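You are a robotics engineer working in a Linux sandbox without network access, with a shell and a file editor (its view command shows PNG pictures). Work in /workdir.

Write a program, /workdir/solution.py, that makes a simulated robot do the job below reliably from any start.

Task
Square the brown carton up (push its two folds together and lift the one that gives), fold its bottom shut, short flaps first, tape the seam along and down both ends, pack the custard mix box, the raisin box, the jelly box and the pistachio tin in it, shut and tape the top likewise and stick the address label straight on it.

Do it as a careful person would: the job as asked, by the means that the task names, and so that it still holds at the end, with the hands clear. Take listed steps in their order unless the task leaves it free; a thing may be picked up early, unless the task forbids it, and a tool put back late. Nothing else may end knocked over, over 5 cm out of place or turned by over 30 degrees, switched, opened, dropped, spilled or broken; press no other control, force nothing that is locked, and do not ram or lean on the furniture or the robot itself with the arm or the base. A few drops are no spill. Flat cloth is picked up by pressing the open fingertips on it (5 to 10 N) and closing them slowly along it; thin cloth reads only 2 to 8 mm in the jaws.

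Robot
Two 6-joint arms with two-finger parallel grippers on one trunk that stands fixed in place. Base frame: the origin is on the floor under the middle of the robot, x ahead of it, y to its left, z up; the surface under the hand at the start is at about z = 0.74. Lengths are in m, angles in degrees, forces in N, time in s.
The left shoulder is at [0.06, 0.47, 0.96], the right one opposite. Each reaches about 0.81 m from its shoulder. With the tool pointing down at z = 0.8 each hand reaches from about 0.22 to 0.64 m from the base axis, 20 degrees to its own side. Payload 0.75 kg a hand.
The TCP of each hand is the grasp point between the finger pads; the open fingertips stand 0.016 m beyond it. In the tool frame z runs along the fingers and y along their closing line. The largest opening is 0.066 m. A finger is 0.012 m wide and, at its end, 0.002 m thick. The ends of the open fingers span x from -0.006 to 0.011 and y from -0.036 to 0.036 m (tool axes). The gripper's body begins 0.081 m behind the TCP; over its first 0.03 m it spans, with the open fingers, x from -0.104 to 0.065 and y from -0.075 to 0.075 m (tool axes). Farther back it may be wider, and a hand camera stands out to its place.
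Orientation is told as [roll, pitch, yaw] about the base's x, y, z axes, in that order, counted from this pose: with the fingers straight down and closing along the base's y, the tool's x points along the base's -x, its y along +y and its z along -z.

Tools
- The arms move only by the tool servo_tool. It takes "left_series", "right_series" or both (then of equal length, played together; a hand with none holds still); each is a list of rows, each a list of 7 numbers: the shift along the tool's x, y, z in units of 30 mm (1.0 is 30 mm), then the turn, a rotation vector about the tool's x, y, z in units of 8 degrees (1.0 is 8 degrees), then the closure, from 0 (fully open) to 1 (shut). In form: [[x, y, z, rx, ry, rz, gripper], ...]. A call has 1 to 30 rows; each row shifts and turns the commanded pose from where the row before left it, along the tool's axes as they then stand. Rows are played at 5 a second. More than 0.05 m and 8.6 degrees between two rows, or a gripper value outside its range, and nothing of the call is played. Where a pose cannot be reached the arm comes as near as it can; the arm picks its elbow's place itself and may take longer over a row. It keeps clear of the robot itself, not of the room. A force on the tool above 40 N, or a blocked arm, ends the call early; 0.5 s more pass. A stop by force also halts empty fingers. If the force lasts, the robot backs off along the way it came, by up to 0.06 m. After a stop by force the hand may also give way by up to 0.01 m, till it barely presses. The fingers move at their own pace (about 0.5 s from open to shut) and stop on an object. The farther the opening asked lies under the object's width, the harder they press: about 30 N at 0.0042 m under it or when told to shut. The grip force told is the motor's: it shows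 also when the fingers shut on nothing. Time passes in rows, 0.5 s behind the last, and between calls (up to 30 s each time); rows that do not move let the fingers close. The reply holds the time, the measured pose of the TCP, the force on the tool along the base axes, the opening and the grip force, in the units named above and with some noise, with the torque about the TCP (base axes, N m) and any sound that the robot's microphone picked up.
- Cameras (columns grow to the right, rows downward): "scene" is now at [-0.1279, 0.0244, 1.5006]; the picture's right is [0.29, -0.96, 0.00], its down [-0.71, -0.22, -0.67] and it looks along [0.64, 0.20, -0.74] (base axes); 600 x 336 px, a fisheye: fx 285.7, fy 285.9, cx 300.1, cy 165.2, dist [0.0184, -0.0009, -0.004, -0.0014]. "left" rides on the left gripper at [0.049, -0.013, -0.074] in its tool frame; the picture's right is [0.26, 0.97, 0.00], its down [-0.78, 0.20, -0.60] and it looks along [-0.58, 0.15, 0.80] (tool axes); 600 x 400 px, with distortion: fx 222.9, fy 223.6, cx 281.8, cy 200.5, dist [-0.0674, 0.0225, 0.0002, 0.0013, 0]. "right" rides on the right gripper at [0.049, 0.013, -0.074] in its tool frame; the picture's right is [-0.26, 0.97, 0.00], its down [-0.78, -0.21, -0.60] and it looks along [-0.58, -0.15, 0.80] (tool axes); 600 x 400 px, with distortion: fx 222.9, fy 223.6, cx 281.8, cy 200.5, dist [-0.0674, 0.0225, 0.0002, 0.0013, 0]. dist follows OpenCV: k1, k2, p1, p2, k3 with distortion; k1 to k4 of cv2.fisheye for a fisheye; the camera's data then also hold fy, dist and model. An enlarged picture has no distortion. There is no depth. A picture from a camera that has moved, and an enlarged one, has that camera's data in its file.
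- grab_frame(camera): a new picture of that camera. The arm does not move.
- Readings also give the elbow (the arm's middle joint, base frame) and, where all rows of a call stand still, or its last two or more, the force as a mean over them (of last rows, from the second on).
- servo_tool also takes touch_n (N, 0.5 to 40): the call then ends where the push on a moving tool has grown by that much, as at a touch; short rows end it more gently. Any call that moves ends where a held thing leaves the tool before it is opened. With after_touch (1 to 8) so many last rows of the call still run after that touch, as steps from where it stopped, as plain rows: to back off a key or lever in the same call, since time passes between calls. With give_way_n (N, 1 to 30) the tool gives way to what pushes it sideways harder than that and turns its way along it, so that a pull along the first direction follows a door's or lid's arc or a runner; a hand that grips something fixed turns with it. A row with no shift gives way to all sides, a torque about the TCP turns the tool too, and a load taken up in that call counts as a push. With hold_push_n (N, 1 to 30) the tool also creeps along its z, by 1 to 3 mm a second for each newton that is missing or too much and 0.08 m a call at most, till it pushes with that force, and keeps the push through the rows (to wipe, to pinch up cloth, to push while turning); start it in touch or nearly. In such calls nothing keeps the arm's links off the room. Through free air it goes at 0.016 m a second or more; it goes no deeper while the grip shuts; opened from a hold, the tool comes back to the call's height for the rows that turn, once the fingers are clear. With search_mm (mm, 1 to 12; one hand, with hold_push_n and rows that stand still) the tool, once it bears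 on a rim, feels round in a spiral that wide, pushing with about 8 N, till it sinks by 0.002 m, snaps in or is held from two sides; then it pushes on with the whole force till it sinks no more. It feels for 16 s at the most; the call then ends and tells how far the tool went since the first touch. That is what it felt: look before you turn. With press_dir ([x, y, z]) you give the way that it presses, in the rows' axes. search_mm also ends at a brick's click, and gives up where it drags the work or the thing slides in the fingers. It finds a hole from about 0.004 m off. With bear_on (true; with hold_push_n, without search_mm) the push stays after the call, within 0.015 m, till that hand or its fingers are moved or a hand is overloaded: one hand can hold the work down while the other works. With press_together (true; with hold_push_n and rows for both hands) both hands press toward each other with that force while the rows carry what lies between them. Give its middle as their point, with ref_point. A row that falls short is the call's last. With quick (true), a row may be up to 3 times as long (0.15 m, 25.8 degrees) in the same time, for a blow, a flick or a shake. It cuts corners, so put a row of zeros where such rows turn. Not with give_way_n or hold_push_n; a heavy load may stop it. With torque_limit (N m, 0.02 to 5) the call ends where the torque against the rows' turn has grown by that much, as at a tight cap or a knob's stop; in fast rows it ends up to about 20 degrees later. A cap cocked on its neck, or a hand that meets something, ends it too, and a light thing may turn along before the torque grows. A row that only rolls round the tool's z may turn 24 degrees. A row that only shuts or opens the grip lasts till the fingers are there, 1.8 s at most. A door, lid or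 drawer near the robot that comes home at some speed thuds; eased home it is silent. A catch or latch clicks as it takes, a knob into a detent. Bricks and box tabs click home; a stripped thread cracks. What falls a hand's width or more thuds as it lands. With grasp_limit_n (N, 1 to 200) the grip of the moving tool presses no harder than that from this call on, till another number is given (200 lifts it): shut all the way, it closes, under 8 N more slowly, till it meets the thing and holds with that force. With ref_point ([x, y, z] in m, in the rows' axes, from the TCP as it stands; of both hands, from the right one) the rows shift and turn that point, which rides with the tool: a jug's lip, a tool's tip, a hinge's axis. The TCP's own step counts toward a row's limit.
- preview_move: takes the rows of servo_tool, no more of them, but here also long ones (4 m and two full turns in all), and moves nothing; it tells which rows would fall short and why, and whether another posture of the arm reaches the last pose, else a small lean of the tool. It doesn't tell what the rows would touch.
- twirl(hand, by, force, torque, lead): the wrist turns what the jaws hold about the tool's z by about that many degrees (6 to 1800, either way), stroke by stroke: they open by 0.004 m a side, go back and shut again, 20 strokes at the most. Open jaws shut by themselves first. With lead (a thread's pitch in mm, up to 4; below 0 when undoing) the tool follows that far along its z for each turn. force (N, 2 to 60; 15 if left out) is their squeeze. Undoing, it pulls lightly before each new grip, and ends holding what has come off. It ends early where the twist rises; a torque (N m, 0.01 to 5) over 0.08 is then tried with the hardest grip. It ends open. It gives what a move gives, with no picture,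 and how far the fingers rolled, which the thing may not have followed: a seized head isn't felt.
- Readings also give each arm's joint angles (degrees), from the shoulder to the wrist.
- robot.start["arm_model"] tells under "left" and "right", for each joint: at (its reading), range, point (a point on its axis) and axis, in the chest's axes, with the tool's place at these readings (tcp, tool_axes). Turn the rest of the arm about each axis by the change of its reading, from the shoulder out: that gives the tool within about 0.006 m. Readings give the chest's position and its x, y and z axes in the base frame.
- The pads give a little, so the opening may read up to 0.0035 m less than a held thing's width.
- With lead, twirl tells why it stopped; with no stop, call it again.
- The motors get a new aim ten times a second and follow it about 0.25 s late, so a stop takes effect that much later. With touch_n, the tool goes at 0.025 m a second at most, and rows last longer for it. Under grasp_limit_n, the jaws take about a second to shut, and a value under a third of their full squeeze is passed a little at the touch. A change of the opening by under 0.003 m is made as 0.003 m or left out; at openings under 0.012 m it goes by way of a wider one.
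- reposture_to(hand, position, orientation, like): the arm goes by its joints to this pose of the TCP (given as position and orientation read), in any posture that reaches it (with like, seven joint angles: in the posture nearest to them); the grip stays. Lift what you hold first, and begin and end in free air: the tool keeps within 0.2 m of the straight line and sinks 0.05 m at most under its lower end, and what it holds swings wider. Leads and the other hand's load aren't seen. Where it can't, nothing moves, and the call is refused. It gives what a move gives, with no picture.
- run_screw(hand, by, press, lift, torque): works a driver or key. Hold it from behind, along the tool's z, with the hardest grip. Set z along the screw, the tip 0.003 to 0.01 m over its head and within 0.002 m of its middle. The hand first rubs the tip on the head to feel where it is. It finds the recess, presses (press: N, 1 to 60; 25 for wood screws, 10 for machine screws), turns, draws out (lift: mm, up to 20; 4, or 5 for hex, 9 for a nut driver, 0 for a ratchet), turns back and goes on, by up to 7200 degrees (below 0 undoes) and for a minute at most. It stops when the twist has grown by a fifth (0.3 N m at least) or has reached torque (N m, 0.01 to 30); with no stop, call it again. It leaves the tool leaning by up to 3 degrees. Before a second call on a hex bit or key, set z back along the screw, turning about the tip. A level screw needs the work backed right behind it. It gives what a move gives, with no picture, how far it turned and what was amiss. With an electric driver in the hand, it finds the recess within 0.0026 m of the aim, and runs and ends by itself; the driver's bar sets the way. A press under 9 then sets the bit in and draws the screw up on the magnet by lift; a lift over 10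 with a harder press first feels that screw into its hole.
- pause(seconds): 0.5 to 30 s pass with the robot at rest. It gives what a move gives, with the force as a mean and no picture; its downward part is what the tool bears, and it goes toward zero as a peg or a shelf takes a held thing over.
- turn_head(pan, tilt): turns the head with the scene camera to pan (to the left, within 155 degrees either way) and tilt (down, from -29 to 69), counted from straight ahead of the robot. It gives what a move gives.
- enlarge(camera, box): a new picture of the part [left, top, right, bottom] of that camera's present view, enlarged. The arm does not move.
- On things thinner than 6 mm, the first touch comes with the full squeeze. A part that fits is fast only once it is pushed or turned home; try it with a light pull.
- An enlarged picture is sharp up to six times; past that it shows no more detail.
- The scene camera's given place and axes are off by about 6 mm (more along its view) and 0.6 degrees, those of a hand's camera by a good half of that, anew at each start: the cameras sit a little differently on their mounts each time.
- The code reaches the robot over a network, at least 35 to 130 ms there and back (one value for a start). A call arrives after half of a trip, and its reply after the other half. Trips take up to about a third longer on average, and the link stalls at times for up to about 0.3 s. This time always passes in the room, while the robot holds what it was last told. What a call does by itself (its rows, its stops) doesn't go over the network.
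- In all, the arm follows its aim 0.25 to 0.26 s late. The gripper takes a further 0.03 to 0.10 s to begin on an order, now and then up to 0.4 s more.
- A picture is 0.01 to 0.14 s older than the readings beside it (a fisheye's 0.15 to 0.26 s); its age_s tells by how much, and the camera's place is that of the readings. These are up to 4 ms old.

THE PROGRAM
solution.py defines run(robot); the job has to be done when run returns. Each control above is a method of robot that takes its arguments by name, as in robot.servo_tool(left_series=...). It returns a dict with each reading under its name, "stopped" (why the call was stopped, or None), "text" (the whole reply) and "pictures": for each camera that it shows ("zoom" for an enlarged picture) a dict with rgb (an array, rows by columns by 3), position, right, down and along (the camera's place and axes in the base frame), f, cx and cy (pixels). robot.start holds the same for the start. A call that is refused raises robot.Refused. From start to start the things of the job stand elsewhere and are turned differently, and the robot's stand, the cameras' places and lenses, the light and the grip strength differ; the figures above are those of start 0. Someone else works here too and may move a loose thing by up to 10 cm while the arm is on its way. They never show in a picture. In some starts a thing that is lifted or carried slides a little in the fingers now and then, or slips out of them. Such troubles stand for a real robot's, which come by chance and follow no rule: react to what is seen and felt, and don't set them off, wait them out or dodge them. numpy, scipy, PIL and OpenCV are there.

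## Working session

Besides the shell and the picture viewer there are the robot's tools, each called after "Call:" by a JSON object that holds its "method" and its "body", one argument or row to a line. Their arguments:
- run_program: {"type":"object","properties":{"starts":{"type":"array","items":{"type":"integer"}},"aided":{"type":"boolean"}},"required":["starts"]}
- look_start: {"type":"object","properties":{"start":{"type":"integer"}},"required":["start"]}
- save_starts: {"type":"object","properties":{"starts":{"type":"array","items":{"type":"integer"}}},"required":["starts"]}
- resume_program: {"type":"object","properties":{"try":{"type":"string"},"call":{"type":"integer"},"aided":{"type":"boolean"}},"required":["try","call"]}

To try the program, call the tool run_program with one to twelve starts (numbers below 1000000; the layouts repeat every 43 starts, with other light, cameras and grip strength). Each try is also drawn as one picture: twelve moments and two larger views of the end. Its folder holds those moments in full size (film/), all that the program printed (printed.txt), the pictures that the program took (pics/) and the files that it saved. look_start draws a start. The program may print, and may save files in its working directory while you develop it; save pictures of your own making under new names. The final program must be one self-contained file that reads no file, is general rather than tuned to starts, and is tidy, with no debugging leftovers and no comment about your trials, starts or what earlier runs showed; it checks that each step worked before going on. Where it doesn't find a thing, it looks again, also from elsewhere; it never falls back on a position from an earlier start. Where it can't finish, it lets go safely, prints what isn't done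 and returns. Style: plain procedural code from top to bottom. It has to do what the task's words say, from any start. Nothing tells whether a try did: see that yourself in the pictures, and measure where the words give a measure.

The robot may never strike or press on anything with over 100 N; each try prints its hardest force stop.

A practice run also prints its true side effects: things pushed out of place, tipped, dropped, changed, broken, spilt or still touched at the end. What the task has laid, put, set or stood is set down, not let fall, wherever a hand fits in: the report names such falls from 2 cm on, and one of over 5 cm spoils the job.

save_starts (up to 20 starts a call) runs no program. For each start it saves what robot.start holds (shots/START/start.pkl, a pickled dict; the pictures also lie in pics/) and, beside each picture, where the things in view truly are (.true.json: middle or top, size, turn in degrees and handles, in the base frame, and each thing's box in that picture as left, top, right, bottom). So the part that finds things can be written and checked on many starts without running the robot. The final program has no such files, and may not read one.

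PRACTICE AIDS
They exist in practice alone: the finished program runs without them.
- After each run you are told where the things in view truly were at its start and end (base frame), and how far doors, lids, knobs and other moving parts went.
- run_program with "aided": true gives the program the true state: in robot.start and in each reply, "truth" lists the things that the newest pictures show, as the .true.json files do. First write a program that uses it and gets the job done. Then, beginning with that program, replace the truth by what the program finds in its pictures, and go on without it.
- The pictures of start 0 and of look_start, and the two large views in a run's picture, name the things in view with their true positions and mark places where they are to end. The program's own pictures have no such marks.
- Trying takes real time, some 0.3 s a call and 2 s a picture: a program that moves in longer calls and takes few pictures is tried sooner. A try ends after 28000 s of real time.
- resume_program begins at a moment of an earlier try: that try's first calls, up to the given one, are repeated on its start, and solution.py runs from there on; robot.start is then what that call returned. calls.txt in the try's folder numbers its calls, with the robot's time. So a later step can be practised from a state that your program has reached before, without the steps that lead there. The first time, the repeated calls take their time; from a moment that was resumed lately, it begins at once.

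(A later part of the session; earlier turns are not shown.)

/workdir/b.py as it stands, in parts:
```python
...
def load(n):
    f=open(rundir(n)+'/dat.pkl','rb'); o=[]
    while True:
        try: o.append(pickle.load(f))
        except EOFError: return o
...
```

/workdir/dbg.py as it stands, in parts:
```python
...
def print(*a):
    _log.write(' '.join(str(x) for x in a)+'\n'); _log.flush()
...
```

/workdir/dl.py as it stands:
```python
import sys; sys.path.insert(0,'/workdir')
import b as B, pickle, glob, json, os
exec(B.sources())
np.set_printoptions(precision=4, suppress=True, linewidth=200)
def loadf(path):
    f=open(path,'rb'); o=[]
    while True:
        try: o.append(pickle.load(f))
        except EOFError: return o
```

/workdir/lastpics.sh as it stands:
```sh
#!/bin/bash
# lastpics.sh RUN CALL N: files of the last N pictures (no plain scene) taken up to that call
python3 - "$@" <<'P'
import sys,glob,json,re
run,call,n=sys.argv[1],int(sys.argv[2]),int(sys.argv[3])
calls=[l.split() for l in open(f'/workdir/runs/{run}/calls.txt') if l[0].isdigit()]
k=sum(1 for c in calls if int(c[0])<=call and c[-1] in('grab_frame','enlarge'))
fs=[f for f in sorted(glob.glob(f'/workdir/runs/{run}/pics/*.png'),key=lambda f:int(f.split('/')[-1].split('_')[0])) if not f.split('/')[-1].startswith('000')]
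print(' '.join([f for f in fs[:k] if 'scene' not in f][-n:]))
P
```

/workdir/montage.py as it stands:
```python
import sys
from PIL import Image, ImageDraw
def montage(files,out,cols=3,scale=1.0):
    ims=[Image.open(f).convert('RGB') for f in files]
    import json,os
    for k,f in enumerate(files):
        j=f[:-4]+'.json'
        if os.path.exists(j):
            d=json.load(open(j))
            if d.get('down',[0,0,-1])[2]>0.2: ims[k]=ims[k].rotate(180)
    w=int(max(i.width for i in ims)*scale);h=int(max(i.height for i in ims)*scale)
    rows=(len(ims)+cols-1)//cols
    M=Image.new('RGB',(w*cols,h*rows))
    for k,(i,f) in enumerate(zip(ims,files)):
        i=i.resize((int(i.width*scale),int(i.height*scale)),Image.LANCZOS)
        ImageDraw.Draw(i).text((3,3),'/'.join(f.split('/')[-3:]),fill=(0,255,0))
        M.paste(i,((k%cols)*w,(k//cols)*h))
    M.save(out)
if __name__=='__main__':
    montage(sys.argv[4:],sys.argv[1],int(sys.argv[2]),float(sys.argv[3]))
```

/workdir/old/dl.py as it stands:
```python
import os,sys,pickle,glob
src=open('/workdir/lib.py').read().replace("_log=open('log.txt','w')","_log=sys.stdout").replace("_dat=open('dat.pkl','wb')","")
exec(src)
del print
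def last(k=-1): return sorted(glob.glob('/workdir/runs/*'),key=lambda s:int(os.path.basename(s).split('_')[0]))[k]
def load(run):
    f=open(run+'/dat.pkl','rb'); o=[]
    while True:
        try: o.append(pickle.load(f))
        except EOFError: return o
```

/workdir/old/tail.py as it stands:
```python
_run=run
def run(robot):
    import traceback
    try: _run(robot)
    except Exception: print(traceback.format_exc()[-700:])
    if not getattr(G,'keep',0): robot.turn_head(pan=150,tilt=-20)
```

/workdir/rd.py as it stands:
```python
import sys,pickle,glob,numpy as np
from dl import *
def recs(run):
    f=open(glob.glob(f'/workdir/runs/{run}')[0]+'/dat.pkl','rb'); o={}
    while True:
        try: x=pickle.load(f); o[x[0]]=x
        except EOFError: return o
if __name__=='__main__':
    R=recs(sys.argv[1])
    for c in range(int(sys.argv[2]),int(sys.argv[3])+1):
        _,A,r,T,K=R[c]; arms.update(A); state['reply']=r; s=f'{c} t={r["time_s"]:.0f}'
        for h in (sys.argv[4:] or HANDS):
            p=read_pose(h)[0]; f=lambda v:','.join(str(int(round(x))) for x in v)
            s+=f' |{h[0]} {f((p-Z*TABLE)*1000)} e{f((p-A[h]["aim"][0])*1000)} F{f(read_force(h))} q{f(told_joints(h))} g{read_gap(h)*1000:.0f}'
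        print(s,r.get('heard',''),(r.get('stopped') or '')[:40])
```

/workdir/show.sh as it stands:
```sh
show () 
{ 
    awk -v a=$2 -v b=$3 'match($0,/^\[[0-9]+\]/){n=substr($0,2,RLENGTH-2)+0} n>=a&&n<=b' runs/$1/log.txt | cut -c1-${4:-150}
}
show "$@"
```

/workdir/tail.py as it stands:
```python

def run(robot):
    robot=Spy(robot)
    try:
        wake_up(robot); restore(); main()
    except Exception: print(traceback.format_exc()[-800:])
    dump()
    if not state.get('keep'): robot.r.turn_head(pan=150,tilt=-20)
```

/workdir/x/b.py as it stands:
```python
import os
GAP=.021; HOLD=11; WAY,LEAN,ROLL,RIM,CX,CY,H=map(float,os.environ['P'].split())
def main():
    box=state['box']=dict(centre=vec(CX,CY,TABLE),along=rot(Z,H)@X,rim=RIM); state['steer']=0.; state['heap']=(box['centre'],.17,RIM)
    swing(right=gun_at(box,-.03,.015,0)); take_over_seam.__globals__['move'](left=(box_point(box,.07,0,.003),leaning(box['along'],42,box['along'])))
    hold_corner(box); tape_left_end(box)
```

View /workdir/v/m.png

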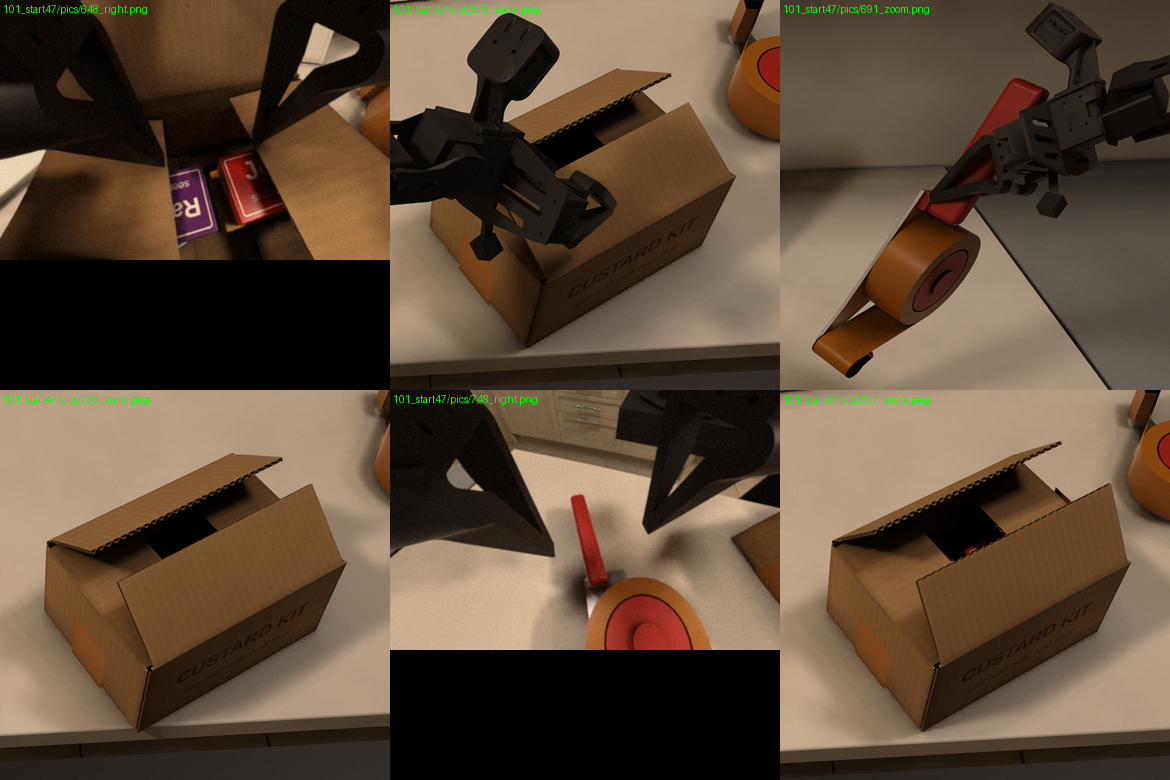

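```bash
cd /workdir && python3 rd.py 101_start45 171 175 left; python3 rd.py 101_start55 516 520 left; python3 rd.py 095_start25 138 142 left; python3 - <<'E'
import b
for run,c in (('101_start47',633),('101_start55',517)):
    d=[x for x in b.load(run) if x[0]==c][-1]
    print({k:v for k,v in d[2].items() if not k.startswith(('left_','right_','chest'))})
E
./show.sh 101_start57 165 182 175 | grep -v -E "seen|lies"; ./show.sh 101_start57 700 795 175 | grep -v -E "seen|lies" | grep -v -E "^\[7(6[89]|7[0-5])"
```

```text
171 t=310 |l 276,-100,235 e0,-3,2 F2,-7,-2 q74,22,92,-52,24,-117 g0  
172 t=314 |l 190,-145,238 e-86,-47,4 F-1,2,2 q77,23,95,-13,1,-71 g66  
173 t=315 |l 190,-145,238 e-49,-14,-10 F0,1,0 q77,23,95,-13,1,-71 g66  
174 t=317 |l 240,-131,242 e1,0,-6 F0,1,1 q80,25,98,57,-25,-49 g66  
175 t=318 |l 242,-127,248 e3,3,0 F2,-6,-2 q80,24,99,58,-26,-49 g66  
516 t=1004 |l 272,-98,158 e-1,1,-2 F2,-6,-2 q76,28,97,-84,21,-81 g0  
517 t=1007 |l 167,-142,151 e-44,6,-15 F0,5,2 q79,30,96,-32,1,-81 g66  
518 t=1009 |l 212,-144,156 e1,4,-10 F1,5,2 q87,39,94,61,-40,-69 g66  
519 t=1010 |l 206,-149,162 e-5,-1,-4 F0,2,0 q88,39,94,60,-41,-67 g66  
520 t=1012 |l 211,-148,162 e-1,0,-4 F0,1,-1 q87,39,93,61,-41,-68 g66  
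138 t=255 |l 273,-97,230 e1,-1,-3 F2,-5,-1 q76,21,93,-54,24,-114 g0  
139 t=259 |l 185,-140,234 e-87,-44,0 F0,0,1 q78,22,97,-14,1,-72 g66  
140 t=260 |l 185,-140,234 e-51,-11,-14 F-1,1,1 q78,22,97,-14,1,-72 g66  
141 t=262 |l 237,-128,243 e1,0,-5 F1,0,2 q81,24,100,54,-26,-46 g66  
142 t=263 |l 237,-127,241 e1,2,-6 F1,-5,-1 q81,24,100,56,-26,-46 g66  
{'stopped': None, 'time_s': 1161.4, 'left hand out of reach, approached as far as the arm can': "row 11 (row 11: the arm can't take that pose from this posture; short by 0.023 m and 6.0 degrees)", "left joints allow a turn about the tool's z of": [360.0, -330.0], 'head pan, tilt': [-4.0, 52.0], 'truth': [{'name': 'brown carton', 'centre': [0.441, -0.194, 0.795], 'size': [0.21, 0.106, 0.004], 'yaw': -62.0, 'tilt': 90, 'foot_top_z': [0.742, 0.848]}, {'name': 'custard mix box', 'centre': [0.397, -0.272, 0.768], 'size': [0.095, 0.052, 0.042], 'yaw': -62.0, 'tilt': 0, 'foot_top_z': [0.747, 0.789]}, {'name': 'brown carton inside', 'top': [0.373, -0.23, 0.748], 'size': [0.198, 0.138], 'yaw': -62.0}, {'name': 'raisin box', 'centre': [0.353, -0.191, 0.805], 'size': [0.072, 0.046, 0.03], 'yaw': 118.0, 'tilt': 0, 'foot_top_z': [0.79, 0.82]}, {'name': 'jelly box', 'centre': [0.398, -0.27, 0.803], 'size': [0.078, 0.05, 0.028], 'yaw': -61.0, 'tilt': 0, 'foot_top_z': [0.789, 0.817]}, {'name': 'pistachio tin', 'centre': [0.353, -0.19, 0.769], 'size': [0.055, 0.055, 0.043], 'yaw': 22.0, 'tilt': 0, 'foot_top_z': [0.747, 0.79]}, {'name': 'address label', 'centre': [0.628, 0.099, 0.815], 'size': [0.076, 0.114, 0.0], 'yaw': -86.0, 'tilt': 0, 'foot_top_z': [0.814, 0.816]}, {'name': 'brown carton back top flap', 'centre': [0.339, -0.249, 0.848], 'handles': [[0.366, -0.235, 0.849]], 'moves': 'turns', 'axis': [-0.47, 0.88, 0.0], 'pivot': [0.306, -0.267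, 0.848], 'now': 89.4, 'shut_open': [90.0, 0.0]}, {'name': 'brown carton front top flap', 'centre': [0.408, -0.212, 0.848], 'handles': [[0.381, -0.226, 0.848]], 'moves': 'turns', 'axis': [0.47, -0.88, 0.0], 'pivot': [0.441, -0.194, 0.848], 'now': 90.3, 'shut_open': [90.0, 0.0]}, {'name': 'brown carton right top flap', 'centre': [0.406, -0.291, 0.844], 'handles': [[0.392, -0.265, 0.844]], 'moves': 'turns', 'axis': [-0.88, -0.47, 0.0], 'pivot': [0.424, -0.324, 0.844], 'now': 90.0, 'shut_open': [90.0, 0.0]}, {'name': 'brown carton left top flap', 'centre': [0.341, -0.17, 0.844], 'handles': [[0.355, -0.196, 0.844]], 'moves': 'turns', 'axis': [0.88, 0.47, 0.0], 'pivot': [0.323, -0.136, 0.844], 'now': 90.0, 'shut_open': [90.0, 0.0]}, {'name': 'brown carton back wall', 'centre': [0.306, -0.267, 0.795], 'moves': 'turns', 'axis': [0.0, 0.0, -1.0], 'pivot': [0.357, -0.358, 0.795], 'now': 90.2, 'shut_open': [90.0, 0.0]}, {'name': 'brown carton right wall', 'centre': [0.424, -0.324, 0.795], 'moves': 'turns', 'axis': [0.0, 0.0, -1.0], 'pivot': [0.489, -0.287, 0.795], 'now': 89.8, 'shut_open': [90.0, 0.0]}, {'name': 'brown carton back bottom flap', 'centre': [0.339, -0.249, 0.742], 'handles': [[0.382, -0.265, 0.742]], 'moves': 'turns', 'axis': [0.47, -0.88, 0.0], 'pivot': [0.306, -0.267, 0.742], 'now': 90.0, 'shut_open': [90.0, 0.0]}, {'name': 'brown carton front bottom flap', 'centre': [0.407, -0.212, 0.742], 'handles': [[0.365, -0.196, 0.742]], 'moves': 'turns', 'axis': [-0.47, 0.88, 0.0], 'pivot': [0.441, -0.194, 0.742], 'now': 90.0, 'shut_open': [90.0, 0.0]}, {'name': 'brown carton right bottom flap', 'centre': [0.406, -0.291, 0.745], 'handles': [[0.413, -0.253, 0.745]], 'moves': 'turns', 'axis': [0.88, 0.47, 0.0], 'pivot': [0.424, -0.324, 0.746], 'now': 89.7, 'shut_open': [90.0,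 0.0]}]}
{'stopped': None, 'time_s': 1007.3, 'left hand out of reach, approached as far as the arm can': "row 10 (row 10: the arm can't take that pose from this posture; short by 0.009 m and 6.0 degrees)", "left joints allow a turn about the tool's z of": [140.0, -360.0], 'head pan, tilt': [-3.9, 52.0], 'truth': [{'name': 'brown carton', 'centre': [0.435, -0.165, 0.795], 'size': [0.21, 0.106, 0.004], 'yaw': -57.0, 'tilt': 90, 'foot_top_z': [0.742, 0.848]}, {'name': 'custard mix box', 'centre': [0.394, -0.245, 0.768], 'size': [0.095, 0.052, 0.042], 'yaw': -57.0, 'tilt': 0, 'foot_top_z': [0.747, 0.789]}, {'name': 'brown carton inside', 'top': [0.371, -0.206, 0.748], 'size': [0.198, 0.138], 'yaw': -57.0}, {'name': 'raisin box', 'centre': [0.345, -0.169, 0.805], 'size': [0.072, 0.046, 0.03], 'yaw': 123.0, 'tilt': 0, 'foot_top_z': [0.79, 0.82]}, {'name': 'jelly box', 'centre': [0.394, -0.246, 0.803], 'size': [0.078, 0.05, 0.028], 'yaw': -57.0, 'tilt': 0, 'foot_top_z': [0.789, 0.817]}, {'name': 'pistachio tin', 'centre': [0.343, -0.167, 0.769], 'size': [0.055, 0.055, 0.043], 'yaw': 25.0, 'tilt': 0, 'foot_top_z': [0.747, 0.79]}, {'name': 'address label', 'centre': [0.545, 0.141, 0.815], 'size': [0.076, 0.114, 0.0], 'yaw': -83.0, 'tilt': 0, 'foot_top_z': [0.814, 0.816]}, {'name': 'brown carton front top flap', 'centre': [0.441, -0.161, 0.886], 'handles': [[0.445, -0.159, 0.915]], 'moves': 'turns', 'axis': [0.54, -0.84, 0.0], 'pivot': [0.435, -0.165, 0.848], 'now': -9.4, 'shut_open': [90.0, 0.0]}, {'name': 'brown carton left top flap', 'centre': [0.334, -0.149, 0.84], 'handles': [[0.35, -0.174, 0.838]], 'moves': 'turns', 'axis': [0.84, 0.55, 0.0], 'pivot': [0.313, -0.117, 0.844], 'now': 95.5, 'shut_open': [90.0, 0.0]}, {'name': 'brown carton right top flap', 'centre': [0.408, -0.265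, 0.841], 'handles': [[0.392, -0.24, 0.838]], 'moves': 'turns', 'axis': [-0.84, -0.55, 0.0], 'pivot': [0.429, -0.297, 0.844], 'now': 94.9, 'shut_open': [90.0, 0.0]}, {'name': 'brown carton front bottom flap', 'centre': [0.403, -0.185, 0.742], 'handles': [[0.36, -0.173, 0.742]], 'moves': 'turns', 'axis': [-0.54, 0.84, 0.0], 'pivot': [0.435, -0.165, 0.742], 'now': 90.0, 'shut_open': [90.0, 0.0]}, {'name': 'brown carton back wall', 'centre': [0.306, -0.249, 0.795], 'moves': 'turns', 'axis': [0.0, 0.0, -1.0], 'pivot': [0.365, -0.336, 0.795], 'now': 90.4, 'shut_open': [90.0, 0.0]}, {'name': 'brown carton left wall', 'centre': [0.313, -0.117, 0.795], 'moves': 'turns', 'axis': [0.0, 0.0, -1.0], 'pivot': [0.251, -0.159, 0.795], 'now': 89.6, 'shut_open': [90.0, 0.0]}, {'name': 'brown carton back top flap', 'centre': [0.292, -0.258, 0.882], 'handles': [[0.28, -0.266, 0.908]], 'moves': 'turns', 'axis': [-0.54, 0.84, 0.0], 'pivot': [0.307, -0.249, 0.848], 'now': -27.6, 'shut_open': [90.0, 0.0]}, {'name': 'brown carton right wall', 'centre': [0.429, -0.297, 0.795], 'moves': 'turns', 'axis': [0.0, 0.0, -1.0], 'pivot': [0.491, -0.254, 0.795], 'now': 89.6, 'shut_open': [90.0, 0.0]}, {'name': 'brown carton left bottom flap', 'centre': [0.334, -0.149, 0.745], 'handles': [[0.33, -0.187, 0.745]], 'moves': 'turns', 'axis': [-0.84, -0.55, 0.0], 'pivot': [0.313, -0.117, 0.746], 'now': 89.7, 'shut_open': [90.0, 0.0]}]}
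[165] 20 l=18 r=15 f=0 b=-1 w=89.9 c=378,-214,916 -57 |l 332,-135,233 e-1,-1,-2 F-4,8,1 |r 412,-256,241 e3,-3,2 F8,-1,1
[166] 45 l=39 r=40 f=0 b=-1 w=90.1 c=378,-215,916 -58 |l 343,-153,219 e-1,-1,1 F-3,5,5 |r 399,-237,228 e1,-2,0 F3,-3,4
[167] 70 l=65 r=56 f=-3 b=-1 w=86.0 c=380,-206,916 -54 |l 349,-163,198 e13,4,1 F-2,10,6 |r 405,-218,216 e1,-1,1 F-4,-6,2
[168] 97 l=78 r=71 f=-4 b=-2 w=86.8 c=381,-208,916 -53 |l 352,-167,186 e28,8,13 F3,3,10 |r 413,-203,202 e1,-1,1 F-4,-7,3
[169] 97 l=90 r=97 f=-2 b=-1 w=87.4 c=382,-208,916 -53 |r 412,-199,174 e3,-1,0 F1,-1,5
  gap 13.0 1.73
  gap 9.0 1.77
  gap 6.5 1.43
  gap 4.5 1.49
  gap 4.5 1.47
TROUBLE [179] shut and tape the bottom: the fingers do not reach from one short flap to the other fold_short_flaps:1207<shut_and_tape:1935<attempt:2031
[700] pinch 0.0026 |l 259,-221,145 e2,3,-3 F0,6,4
[701] near 36 l=98 r=94 f=-20 b=32 w=89.5 c=370,-228,749 -54 |l 297,-198,144 e2,-1,-1 F1,0,1
[702] near 56 l=98 r=92 f=-20 b=52 w=89.5 c=370,-229,748 -54 |l 307,-191,132 e2,0,0 F0,1,2
[703] l=87 r=88 f=-20 b=53 w=89.5 c=370,-229,748 -54 |r 447,-178,172 e0,-2,1 F-7,-4,0
[704] -19.19000122077851 l=87 r=88 f=-20 b=57 w=89.5 c=370,-229,748 -54 |l 307,-190,128 e3,1,-5 F0,1,8 |r 429,-186,168 e-2,1,-3 F7,5,0
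[705] -1.5950006103892544 l=87 r=88 f=-2 b=58 w=89.5 c=370,-229,748 -54 |l 308,-189,127 e4,2,-6 F-5,-1,8 |r 411,-199,173 e-5,-2,-2 F8,6,0
[706] 15 l=87 r=88 f=17 b=59 w=89.5 c=370,-229,748 -54 |l 308,-189,127 e4,2,-6 F-4,-4,9 |r 396,-210,171 e-5,-2,-4 F8,6,0
[707] 30 l=87 r=88 f=31 b=59 w=89.5 c=370,-229,748 -54 |l 309,-189,126 e4,2,-6 F-5,-2,7 |r 386,-217,166 e-3,-1,-4 F11,6,0
[708] 42 l=87 r=88 f=43 b=59 w=89.5 c=369,-229,748 -54 |l 308,-189,126 e4,2,-6 F-3,-4,8 |r 379,-223,159 e-2,-1,-3 F9,6,1
[709] 52 l=88 r=88 f=53 b=59 w=89.5 c=369,-229,748 -54 |l 309,-189,126 e4,2,-7 F-2,-4,8 |r 373,-227,148 e-4,-2,0 F5,2,7
[710] l=88 r=88 f=57 b=58 w=89.5 c=369,-229,748 -54 |l 308,-189,128 e3,2,-5 F-2,-3,2 |r 372,-228,140 e-4,-3,-1 F4,2,9
[712] l=88 r=88 f=57 b=58 w=89.5 c=369,-229,748 -54 |l 266,-102,152 e1,-1,1 F2,-5,-4
STOP 713 stopped in row 7 (right hand): the force on the tool passed its limit at 42 N (the readings are from after the
TROUBLE [713] shut and tape the top: a move was stopped in row 7 (right hand): the force on the tool passed its limit at 42 N (the readings are from after the stop); the comma
[740] stands l=87 r=87 f=46 b=46 w=89.5 c=370,-229,748 -54 |l 330,499,260 e0,-1,0 F2,1,0 |r 299,-639,257 e-1,1,-3 F-2,2,-1
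[757] gun 0.0218 12.0 |l 329,-161,102 e0,6,-8 F-3,8,21 |r 388,-506,9 e1,-1,-1 F-1,1,3
[760] gun 0.0218 32.8 |r 383,-505,165 e-4,0,0 F2,1,-7
[765] hang true=-238,-12,26 dR=-3,-1,0 c=370,-229
[776] -0.118 0.016 rip -97,2,20 g22.1 true=-126,0,12 dR=0,0,2 c=370,-229
[777] -0.1 0.026  -90,-2,26 g21.8 true=-120,-7,20 dR=-3,-1,2 c=370,-229
[778] -0.096 0.024  -82,0,24 g21.8 true=-110,-12,21 dR=-7,-2,0 c=370,-229
[779] -0.096 0.015  -76,-7,8 g21.8 true=-104,-26,7 dR=-14,-2,0 c=370,-229
[780] -0.062 0.015  -55,-12,2 g21.8 true=-81,-16,1 dR=-1,-1,0 c=370,-229
[781] -0.062 0.022  -50,3,17 g21.8 true=-74,4,16 dR=3,0,-1 c=370,-229
[782] -0.096 0.022  -87,5,21 g21.8 true=-113,9,19 dR=3,1,0 c=370,-229
[783] -0.096 0.015  -81,-6,1 g22.1 true=-101,-9,1 dR=-1,0,-2 c=370,-229
[784] -0.062 0.015  -62,-13,-6 g22.1 true=-82,-11,-5 dR=3,0,-2 c=370,-229
[785] -0.062 0.022  -49,4,13 g21.8 true=-68,-1,15 dR=-2,-1,-2 c=370,-229
[786] -0.096 0.022  -87,7,20 g21.8 true=-112,33,21 dR=23,3,-2 c=370,-229
[787] -0.096 0.015  -81,-11,-2 g22.1 true=-97,-12,0 dR=0,0,-3 c=370,-229
[788] -0.062 0.015  -63,-13,-8 g22.1 true=-82,-21,-7 dR=-7,0,-3 c=370,-229
[789] -0.062 0.022  -51,6,19 g22.1 true=-70,10,20 dR=6,0,-3 c=370,-229
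[790] -0.096 0.022  -87,6,21 g22.1 true=-104,7,23 dR=3,0,-3 c=370,-229
[791] -0.096 0.015  -82,-14,-3 g22.4 true=-99,-17,-1 dR=-2,0,-3 c=370,-229
TROUBLE [791] shut and tape the top: the tape does not stick to the seam lay_along:1478<tape_right_end:1536<shut_and_tape:1944<attempt:2031
```

```bash
cd /workdir && grep -E "^\[[0-9]+\] (0|20|45|70|97) l=" runs/101_start57/log.txt | cut -c1-150 | sed -n '1,6p;7,12p;19,30p'; grep -E "calib|mount|offset" runs/101_start57/log.txt | head; head -30 runs/101_start57/log.txt | cut -c1-170; python3 rd.py 101_start57 165 169 left;python3 rd.py 101_start44 121 125 left
```

```text
[164] 0 l=0 r=-0 f=0 b=-1 w=89.8 c=378,-214,916 -58 |l 320,-116,239 e-2,1,0 F-2,5,0 |r 423,-272,243 e1,0,0 F6,3,1
[165] 20 l=18 r=15 f=0 b=-1 w=89.9 c=378,-214,916 -57 |l 332,-135,233 e-1,-1,-2 F-4,8,1 |r 412,-256,241 e3,-3,2 F8,-1,1
[166] 45 l=39 r=40 f=0 b=-1 w=90.1 c=378,-215,916 -58 |l 343,-153,219 e-1,-1,1 F-3,5,5 |r 399,-237,228 e1,-2,0 F3,-3,4
[167] 70 l=65 r=56 f=-3 b=-1 w=86.0 c=380,-206,916 -54 |l 349,-163,198 e13,4,1 F-2,10,6 |r 405,-218,216 e1,-1,1 F-4,-6,2
[168] 97 l=78 r=71 f=-4 b=-2 w=86.8 c=381,-208,916 -53 |l 352,-167,186 e28,8,13 F3,3,10 |r 413,-203,202 e1,-1,1 F-4,-7,3
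[169] 97 l=90 r=97 f=-2 b=-1 w=87.4 c=382,-208,916 -53 |r 412,-199,174 e3,-1,0 F1,-1,5
[218] 0 l=56 r=56 f=-1 b=-2 w=90.1 c=377,-209,916 -58 |l 318,-109,242 e-1,2,3 F-1,6,0 |r 417,-266,243 e-1,2,0 F4,2,1
[219] 20 l=56 r=56 f=-1 b=-2 w=90.1 c=377,-209,916 -58 |l 332,-128,235 e2,1,0 F-2,6,0 |r 400,-240,241 e-6,8,2 F4,2,1
[220] 45 l=56 r=56 f=-1 b=-2 w=90.1 c=377,-209,916 -58 |l 343,-144,214 e1,2,-5 F-2,6,1 |r 389,-225,227 e-6,5,-1 F0,0,2
[221] 70 l=71 r=61 f=-1 b=-2 w=88.1 c=376,-207,916 -56 |l 341,-158,191 e7,4,-5 F-1,6,2 |r 397,-209,215 e-4,3,-1 F-3,-4,-1
[222] 97 l=91 r=75 f=-2 b=-1 w=87.4 c=375,-207,916 -53 |l 319,-171,175 e-2,-1,2 F0,1,4 |r 405,-196,200 e-4,1,-1 F-3,-3,1
[223] 97 l=92 r=98 f=-2 b=-1 w=87.4 c=376,-206,916 -53 |r 405,-193,173 e-1,-1,-2 F1,0,3
[326] 0 l=56 r=58 f=-1 b=-1 w=89.5 c=379,-210,916 -58 |l 319,-115,239 e-3,-2,0 F-2,5,0 |r 421,-270,243 e1,-1,0 F5,2,0
[327] 20 l=56 r=58 f=-1 b=-1 w=89.5 c=379,-210,916 -58 |l 333,-132,232 e0,-2,-3 F-1,5,-1 |r 404,-242,241 e-4,8,1 F4,3,1
[328] 45 l=56 r=58 f=-1 b=-1 w=89.5 c=379,-210,916 -58 |l 344,-147,212 e0,1,-7 F-1,5,0 |r 392,-227,226 e-5,6,-2 F0,0,2
[329] 70 l=70 r=64 f=-1 b=-1 w=86.9 c=376,-212,916 -54 |l 339,-162,191 e4,2,-5 F0,4,4 |r 400,-211,212 e-3,3,-4 F-3,-4,-1
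[330] 97 l=97 r=77 f=-2 b=-1 w=87.4 c=376,-212,916 -54 |l 321,-174,172 e-2,-2,-2 F-1,5,5 |r 410,-197,198 e-1,1,-3 F-4,-4,1
[331] 97 l=98 r=98 f=-2 b=-1 w=87.5 c=377,-212,916 -54 |r 410,-194,173 e2,0,-1 F0,-1,3
[509] 0 l=0 r=-0 f=-2 b=-1 w=89.5 c=380,-215,748 -58 |l 404,-118,166 e-3,-1,-1 F2,-5,-1 |r 291,-199,168 e1,0,1 F5,4,-1
[510] 20 l=0 r=-0 f=-13 b=-14 w=89.5 c=377,-217,748 -59 |l 416,-112,166 e-8,-5,1 F-4,-1,0 |r 273,-208,167 e0,1,2 F6,5,1
[687] 0 l=1 r=-0 f=-20 b=-26 w=89.5 c=370,-225,748 -56 |l 310,-132,164 e-1,-1,-1 F-2,5,1 |r 415,-284,167 e-1,-2,-2 F4,3,0
[688] 20 l=18 r=15 f=-20 b=-26 w=89.5 c=370,-225,748 -56 |l 322,-149,160 e0,-1,-1 F-3,8,3 |r 404,-269,165 e2,-5,0 F8,0,0
[689] 45 l=40 r=40 f=-20 b=-26 w=89.5 c=370,-225,748 -56 |l 335,-166,145 e1,-1,0 F-2,5,6 |r 391,-250,154 e0,-3,0 F2,-2,4
[690] 70 l=69 r=57 f=-20 b=-26 w=89.5 c=370,-225,748 -56 |l 341,-176,121 e14,5,-1 F0,4,6 |r 395,-233,140 e-1,-4,-2 F-3,-6,3
== 0 find the things [0] t=0.0
edge 0.22400000000000003
[5] seen 1 scene 318,331 [10.8] 0.90 76
[7] seen 2 scene 443,348 [0.] 0.86 32
[9] seen 3 scene 447,237 [95.3] 0.97 58
[11] seen 4 scene 328,222 [11.] 0.77 48
[13] seen 5 scene 432,4 [6.1] 0.53 146
[15] seen 6 scene 407,-472 [30.3] 0.72 87
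  lies [0. 0.] 0.92 77
  lies [0.3 0. ] 0.86 30
  lies [0.1 0. ] 1.0 100
  lies [0.4 0.8] 0.76 78
  lies [-0.2 -0.3] 0.56 195
  lies [-0.   0.1] 0.75 88
CAL 0.7426900584795322 {'left': array([-0.6723,  0.8115, -0.7114, -0.7473,  1.5744,  1.0277]), 'right': array([-1.4117, -0.562 ,  0.146 ,  4.9892,  0.1915,  2.9913])} {'l
== 1 make room [51] t=103.7
== 2 square the carton up [51] t=103.7
[53] seen 7 scene 426,7 [6.6] 0.55 153
ink [0.0072 0.025 ]
flat [  0.4172   0.0043 186.9634] 0.05154142117960028 goal [ 0.39 -0.11 81.  ] 0.0193119904584236
  lies [ 0.1 -0.3] 0.78 176
[63] carry 0.0 [0.494, 0.007, 0.751] 7.0 |l 402,137,5 e1,2,0 F-6,13,6 |r 435,-125,9 e2,1,4 F-1,-10,3
[64] carry 0.2 [0.491, -0.038, 0.751] -7.0 |l 430,110,5 e4,3,0 F-2,10,2 |r 399,-154,9 e4,1,4 F5,-3,-2
[65] carry 0.5 [0.48, -0.085, 0.751] -22.0 |l 455,75,5 e6,4,0 F-4,13,2 |r 360,-175,9 e3,1,4 F2,-2,-4
[66] carry 0.8 [0.465, -0.13, 0.751] -36.0 |l 480,32,5 e9,5,0 F-3,15,5 |r 326,-188,9 e4,3,4 F1,-3,-2
[67] carry 1.0 [0.444, -0.172, 0.751] -50.0 |l 498,-17,7 e10,4,2 F3,7,5 |r 294,-194,9 e2,5,4 F-2,0,-2
[72] seen 8 scene 391,-111 [129.4] 0.81 211
ink [0.0276 0.0072]
flat [  0.3905  -0.1108 129.4163] 0.044919971301944195 goal [ 0.39 -0.11 81.  ] 0.0193119904584236
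  lies [0.  0.1] 0.85 140
165 t=306 |l 332,-135,233 e-1,-1,-2 F-4,8,1 q71,30,77,-35,21,-138 g0  
166 t=308 |l 343,-153,219 e-1,-1,1 F-3,5,5 q70,35,71,-33,22,-140 g0  
167 t=310 |l 349,-163,198 e13,4,1 F-2,10,6 q70,39,68,-38,21,-135 g0  
168 t=312 |l 352,-167,186 e28,8,13 F3,3,10 q71,41,68,-45,21,-127 g0  
169 t=314 |l 322,-178,176 e-2,-3,3 F-1,2,5 q73,42,68,-44,21,-128 g0  
121 t=237 |l 325,-175,170 e0,0,-3 F0,0,8 q73,42,68,-44,21,-127 g0  
122 t=237 |l 325,-175,170 e0,0,-3 F0,0,8 q73,42,68,-44,21,-127 g0  
123 t=238 |l 325,-175,170 e0,0,-3 F1,-1,7 q73,42,68,-44,21,-127 g0  
124 t=238 |l 325,-175,170 e0,0,-3 F1,-1,7 q73,42,68,-44,21,-127 g0  
125 t=241 |l 278,-99,231 e0,0,-3 F1,-6,-1 q76,22,92,-53,21,-116 g0  
```

```bash
cd /workdir && for r in runs/101_* runs/095_*; do echo -n "$(basename $r | cut -c10-): "; awk '/^\[[0-9]+\] 0 l=.*\|l.*\|r/{printf " |"} /^  gap/{printf " %s",$2}' $r/log.txt; echo; done; grep -h -E "^\[[0-9]+\] (70|97) l=" runs/101_start{44,50,52,54}/log.txt | cut -c1-140 | awk 'NR%3!=0' | head -16; grep -h CAL runs/101_*/log.txt | sed -e 's/array//g' | cut -c1-150
```

```text
2:  | 8.0 2.5 -1.0 | | 13.0 2.0
44:  | 10.5 3.0 0.5 | | 9.0 1.5
45:  | 10.5 3.0 1.5
47:  | 7.5 2.5 0.5 | | 10.5 1.0
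48:  | 11.0 2.0 | | 9.0 1.0
49:  | 8.5 3.0 0.5 |
50:  | 6.5 3.0 2.5 | | 9.5 1.0
52:  | 5.5 3.5 0.0 | | 8.0 2.5 -0.5
54:  | 8.5 3.0 0.5 | | 13.0 1.5
55:  | 6.5 3.0 1.0 | | 10.0 3.0 1.0
56:  | 6.5 4.0 0.0 | | 7.5 1.5
57:  | 13.0 9.0 6.5 4.5 4.5 | 9.5 8.5 7.5 6.0 5.0 | 8.5 8.5 7.0 6.5 5.0 | 7.5 2.5 2.0 | | 14.5 0.5
10:  | 2.5 2.5 0.5 | | 4.0 4.0 0.0
20:  | 6.0 2.5 -0.5 | | 9.5 2.0 0.0
21:  | 7.5 3.0 1.0 | | 11.0 0.5
23:  | 8.5 4.0 4.5 -2.0 | | 13.0 1.5 1.5 -1.5
24:  | 4.5 5.0 2.5 2.5 -0.5 | | 7.5 5.5 0.5
25:  | 6.0 3.0 1.0 | | 6.5 2.5 1.0
27:  | 3.5 3.5 0.5 | | 11.0 2.0 0.5
43:  | 7.5 2.0 2.0 2.0 -5.0 | 1.5 1.5 1.0
46:  | 6.5 2.5 1.0 | | 8.0 2.5 0.0
51:  | 6.5 -1.0 | | 10.0 1.5 0.5
58:  | 5.0 3.5 1.0 | | 7.5 1.0
61:  | 4.0 4.0 1.5 -1.0 | | 7.0 1.5 0.5
[117] 70 l=67 r=55 f=-4 b=-2 w=85.8 c=378,-207,916 -56 |l 351,-163,202 e13,5,5 F-1,8,9 |r 407,-221,218 e2,-3,2 F-5,-7,2
[118] 97 l=102 r=71 f=-1 b=-1 w=87.4 c=380,-207,916 -55 |l 326,-176,173 e0,0,0 F1,-2,7 |r 415,-204,202 e2,-1,2 F-5,-4,3
[514] 70 l=75 r=59 f=-13 b=-26 w=89.6 c=371,-212,748 -62 |l 347,-160,121 e12,5,-2 F1,4,6 |r 397,-220,140 e-2,-1,-2 F-3,-6,3
[515] 97 l=106 r=75 f=-13 b=-26 w=89.6 c=371,-212,748 -62 |l 323,-170,96 e2,2,-3 F0,3,5 |r 406,-205,125 e-2,-1,-2 F-4,-4,4
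[130] 70 l=69 r=56 f=-3 b=-2 w=86.4 c=392,-208,916 -55 |l 353,-165,200 e14,5,4 F-2,9,7 |r 407,-224,215 e2,-3,0 F-3,-5,3
[131] 97 l=97 r=71 f=-1 b=-2 w=87.4 c=394,-209,916 -55 |l 325,-181,177 e0,-3,4 F1,-3,6 |r 416,-208,201 e2,-3,1 F-3,-4,3
[492] 70 l=74 r=56 f=-22 b=-27 w=89.3 c=383,-217,748 -55 |l 345,-174,123 e13,5,1 F1,6,6 |r 401,-228,141 e0,-2,-1 F-3,-5,3
[493] 97 l=103 r=72 f=-22 b=-27 w=89.3 c=383,-217,748 -55 |l 324,-185,98 e5,3,-1 F0,3,5 |r 409,-212,126 e0,-2,-1 F-4,-4,4
[116] 70 l=70 r=57 f=-4 b=-1 w=86.2 c=382,-207,916 -55 |l 345,-163,200 e8,5,4 F-2,10,8 |r 404,-221,216 e1,-2,0 F-4,-5,2
[117] 97 l=100 r=73 f=-1 b=-1 w=87.4 c=385,-209,916 -54 |l 320,-179,177 e-4,-3,3 F0,3,7 |r 413,-204,201 e1,-1,0 F-5,-5,1
[480] 70 l=73 r=59 f=-11 b=-28 w=90.2 c=375,-207,748 -62 |l 348,-155,125 e12,4,3 F0,5,5 |r 398,-217,139 e-2,-2,-3 F-4,-5,3
[481] 97 l=101 r=74 f=-11 b=-28 w=90.2 c=375,-207,748 -62 |l 326,-166,101 e2,1,1 F0,3,5 |r 408,-200,124 e0,0,-3 F-4,-5,3
[132] 70 l=66 r=56 f=-3 b=-2 w=86.0 c=383,-203,916 -54 |l 353,-163,203 e14,5,7 F-2,9,8 |r 407,-222,218 e0,-3,2 F-4,-5,3
[133] 97 l=94 r=72 f=-1 b=-2 w=87.4 c=385,-204,916 -54 |l 324,-179,179 e-2,-3,6 F0,1,6 |r 416,-205,202 e2,-2,1 F-4,-4,2
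[520] 70 l=76 r=55 f=-21 b=-28 w=90.8 c=370,-221,748 -59 |l 343,-174,121 e14,5,-1 F0,6,6 |r 398,-236,142 e3,-4,0 F-4,-6,3
[521] 97 l=105 r=72 f=-21 b=-28 w=90.8 c=370,-221,748 -59 |l 320,-185,95 e4,2,-4 F0,3,5 |r 406,-219,126 e2,-3,-1 F-4,-5,3
CAL 0.8455591822710874 {'left': ([ 0.844 ,  0.0394,  0.1136, -1.5977, -2.7666,  1.1828]), 'right': ([-1.8896,  0.0146, -0.3538,  4.648 , -0.3928, -1.0
CAL 0.834313005143277 {'left': ([-0.7898,  0.3004, -0.2692,  0.5914,  0.0604, -0.8645]), 'right': ([ 0.1944, -0.2339, -0.121 ,  0.4978, -1.2825,  1.97
CAL 0.851004851004851 {'left': ([ 0.7309,  0.0111,  0.1949, -1.6289, -2.7853,  1.4456]), 'right': ([-1.7348, -0.1174, -0.2086,  4.5635, -0.419 , -0.91
CAL 0.8091710758377425 {'left': ([-1.358 , -0.4422,  0.4904,  2.4459,  1.4745,  2.2562]), 'right': ([ 0.2588, -0.1767,  0.1774,  0.0612,  0.0515, -0.1
CAL 0.8354275741710296 {'left': ([-0.3428, -0.4218,  0.7131,  0.0986,  0.3998, -1.2218]), 'right': ([ 0.3653, -0.3203, -0.1343, -0.8429,  0.6695, -2.0
CAL 0.8421400264200792 {'left': ([-0.6027, -0.1434, -0.2071,  1.7414,  0.1585, -0.7241]), 'right': ([ 0.3086, -0.6383,  0.4129, -1.2012,  0.1007, -1.8
CAL 0.8188468907855774 {'left': ([ 0.145 , -0.2356,  0.4034, -0.0976,  0.8481,  1.6842]), 'right': ([ 0.0989, -0.2788,  0.4306, -0.2463,  1.4463, -3.2
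CAL 0.7951785714285714 {'left': ([ 0.8806,  0.0094, -0.0827, -3.1054, -0.2677,  0.2266]), 'right': ([ 1.0911,  0.1788, -0.1585, -2.3802, -0.6515, -4.1
CAL 0.8217121159820504 {'left': ([-1.2981, -0.1171, -0.2826,  3.5699,  0.1283,  1.8104]), 'right': ([ 1.4613, -0.045 , -0.0845, -4.4168, -0.6338, -5.0
CAL 0.8247153257420198 {'left': ([ 0.3803,  0.0042,  0.0132, -1.0491, -2.305 , -1.0908]), 'right': ([-0.5926, -0.0796, -0.0834,  1.4689, -2.1478,  5.0
CAL 0.8304529743496453 {'left': ([-0.7117, -0.0842, -0.0506,  2.4441, -0.125 ,  3.2541]), 'right': ([ 0.6837,  0.701 , -0.6897, -2.2256,  0.2667, -2.5
CAL 0.7426900584795322 {'left': ([-0.6723,  0.8115, -0.7114, -0.7473,  1.5744,  1.0277]), 'right': ([-1.4117, -0.562 ,  0.146 ,  4.9892,  0.1915,  2.9
```

```bash
cd /workdir && python3 - <<'E'
import b,numpy as np
from scipy.spatial.transform import Rotation
for run,(c0,c1) in (('101_start57',(169,179)),('101_start57',(223,233)),('101_start44',(119,124))):
    print(run)
    for d in b.load(run):
        if c0<=d[0]<=c1 and (d[0]-c0)%2==0:
            T=d[3]; box=d[4]['box']; a=box['along']; ah=np.cross(a,[0,0,1])
            c=np.array(T['brown carton inside']['top']); r=d[2]
            f=lambda h:np.array(r[h+'_position'])
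            piv=np.array(T['brown carton right bottom flap']['pivot']) if 'brown carton right bottom flap' in T else c
            print(d[0],'carton u,v',np.round([(c-box['centre'])@a*1000,(c-box['centre'])@ah*1000],1),T['brown carton inside']['yaw'],'R',np.round([(f('right')-box['centre'])@a*1000,(f('right')-box['centre'])@ah*1000,(f('right')[2]-.74-box['rim'])*1000],1),'aim',np.round((d[1]['right']['aim'][0]-box['centre'])@a*1000,1),'L',np.round([(f('left')-box['centre'])@a*1000,(f('left')-box['centre'])@ah*1000],1),r['right_force'],T['brown carton right bottom flap']['now'],T['brown carton left bottom flap']['now'])
E
python3 montage.py v/m.png 3 0.65 $(./lastpics.sh 101_start57 179 5 | cut -d' ' -f1,3,5) $(./lastpics.sh 101_start44 125 3)
```

```text
101_start57
169 carton u,v [0.7 1.5] -53.0 R [-12.9  33.6   6.5] aim -5.0 L [ 73.7 -46. ] [1.2, -1.0, 4.6] 97.0 90.1
171 carton u,v [4.6 2.8] -52.0 R [-3.4 35.3  5.5] aim 7.0 L [ 73.8 -45.9] [-1.7, -3.6, 0.9] 97.5 90.7
173 carton u,v [9.4 4.6] -49.0 R [ 5.8 36.7  6.2] aim 15.0 L [ 73.5 -45.6] [-3.1, -4.3, 0.9] 96.8 91.1
175 carton u,v [13.   4.6] -48.0 R [12.9 36.1  6.1] aim 20.5 L [ 73.7 -45.2] [-1.9, -2.8, 1.0] 96.8 92.1
177 carton u,v [13.   4.6] -48.0 R [13.3 36.1  6.1] aim 24.0 L [ 73.8 -45.2] [-1.7, -3.6, 1.6] 96.8 92.5
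179 carton u,v [19.7  5.3] -46.0 R [21.8 35.8  5.8] aim 26.8 L [ 73.8 -45.4] [-2.4, -3.8, 1.1] 96.9 92.9
101_start57
223 carton u,v [-0.3 -2.7] -53.0 R [-10.5  30.6   4.8] aim -5.0 L [ 75.2 -45.5] [0.7, -0.5, 3.3] 98.3 91.6
225 carton u,v [ 1.9 -2.5] -52.0 R [-6.  32.1  4.7] aim 3.5 L [ 75.1 -45.3] [-2.4, -5.6, 0.5] 98.1 91.9
227 carton u,v [ 7.2 -1.5] -51.0 R [ 2.5 32.7  4.9] aim 11.0 L [ 75.1 -45.3] [-3.1, -4.9, 0.9] 97.9 92.1
229 carton u,v [11.7 -1. ] -49.0 R [ 9.3 32.9  5.3] aim 17.5 L [ 75.3 -45.3] [-2.2, -4.9, 1.1] 97.6 92.3
231 carton u,v [15.3 -1.1] -49.0 R [14.2 32.6  5.3] aim 22.5 L [ 75.3 -45.3] [-2.7, -3.8, 0.4] 97.4 92.6
233 carton u,v [17.5 -0.9] -48.0 R [17.2 33.   5.2] aim 22.4 L [ 75.6 -45.3] [-2.0, -5.3, 1.6] 97.4 92.9
101_start44
119 carton u,v [4.5 1.1] -55.0 R [-11.2  27.2   8.6] aim -5.0 L [ 75.  -39.7] [0.7, -0.6, 4.5] 95.4 105.5
121 carton u,v [4.5 1.1] -55.0 R [-3.7 28.1  7.7] aim 4.5 L [ 74.9 -39.8] [-2.4, -2.4, 2.1] 95.4 105.6
123 carton u,v [4.5 1.1] -55.0 R [-1.1 27.7  8. ] aim 6.5 L [ 74.9 -39.8] [-3.1, -3.1, 1.1] 95.2 105.6
```

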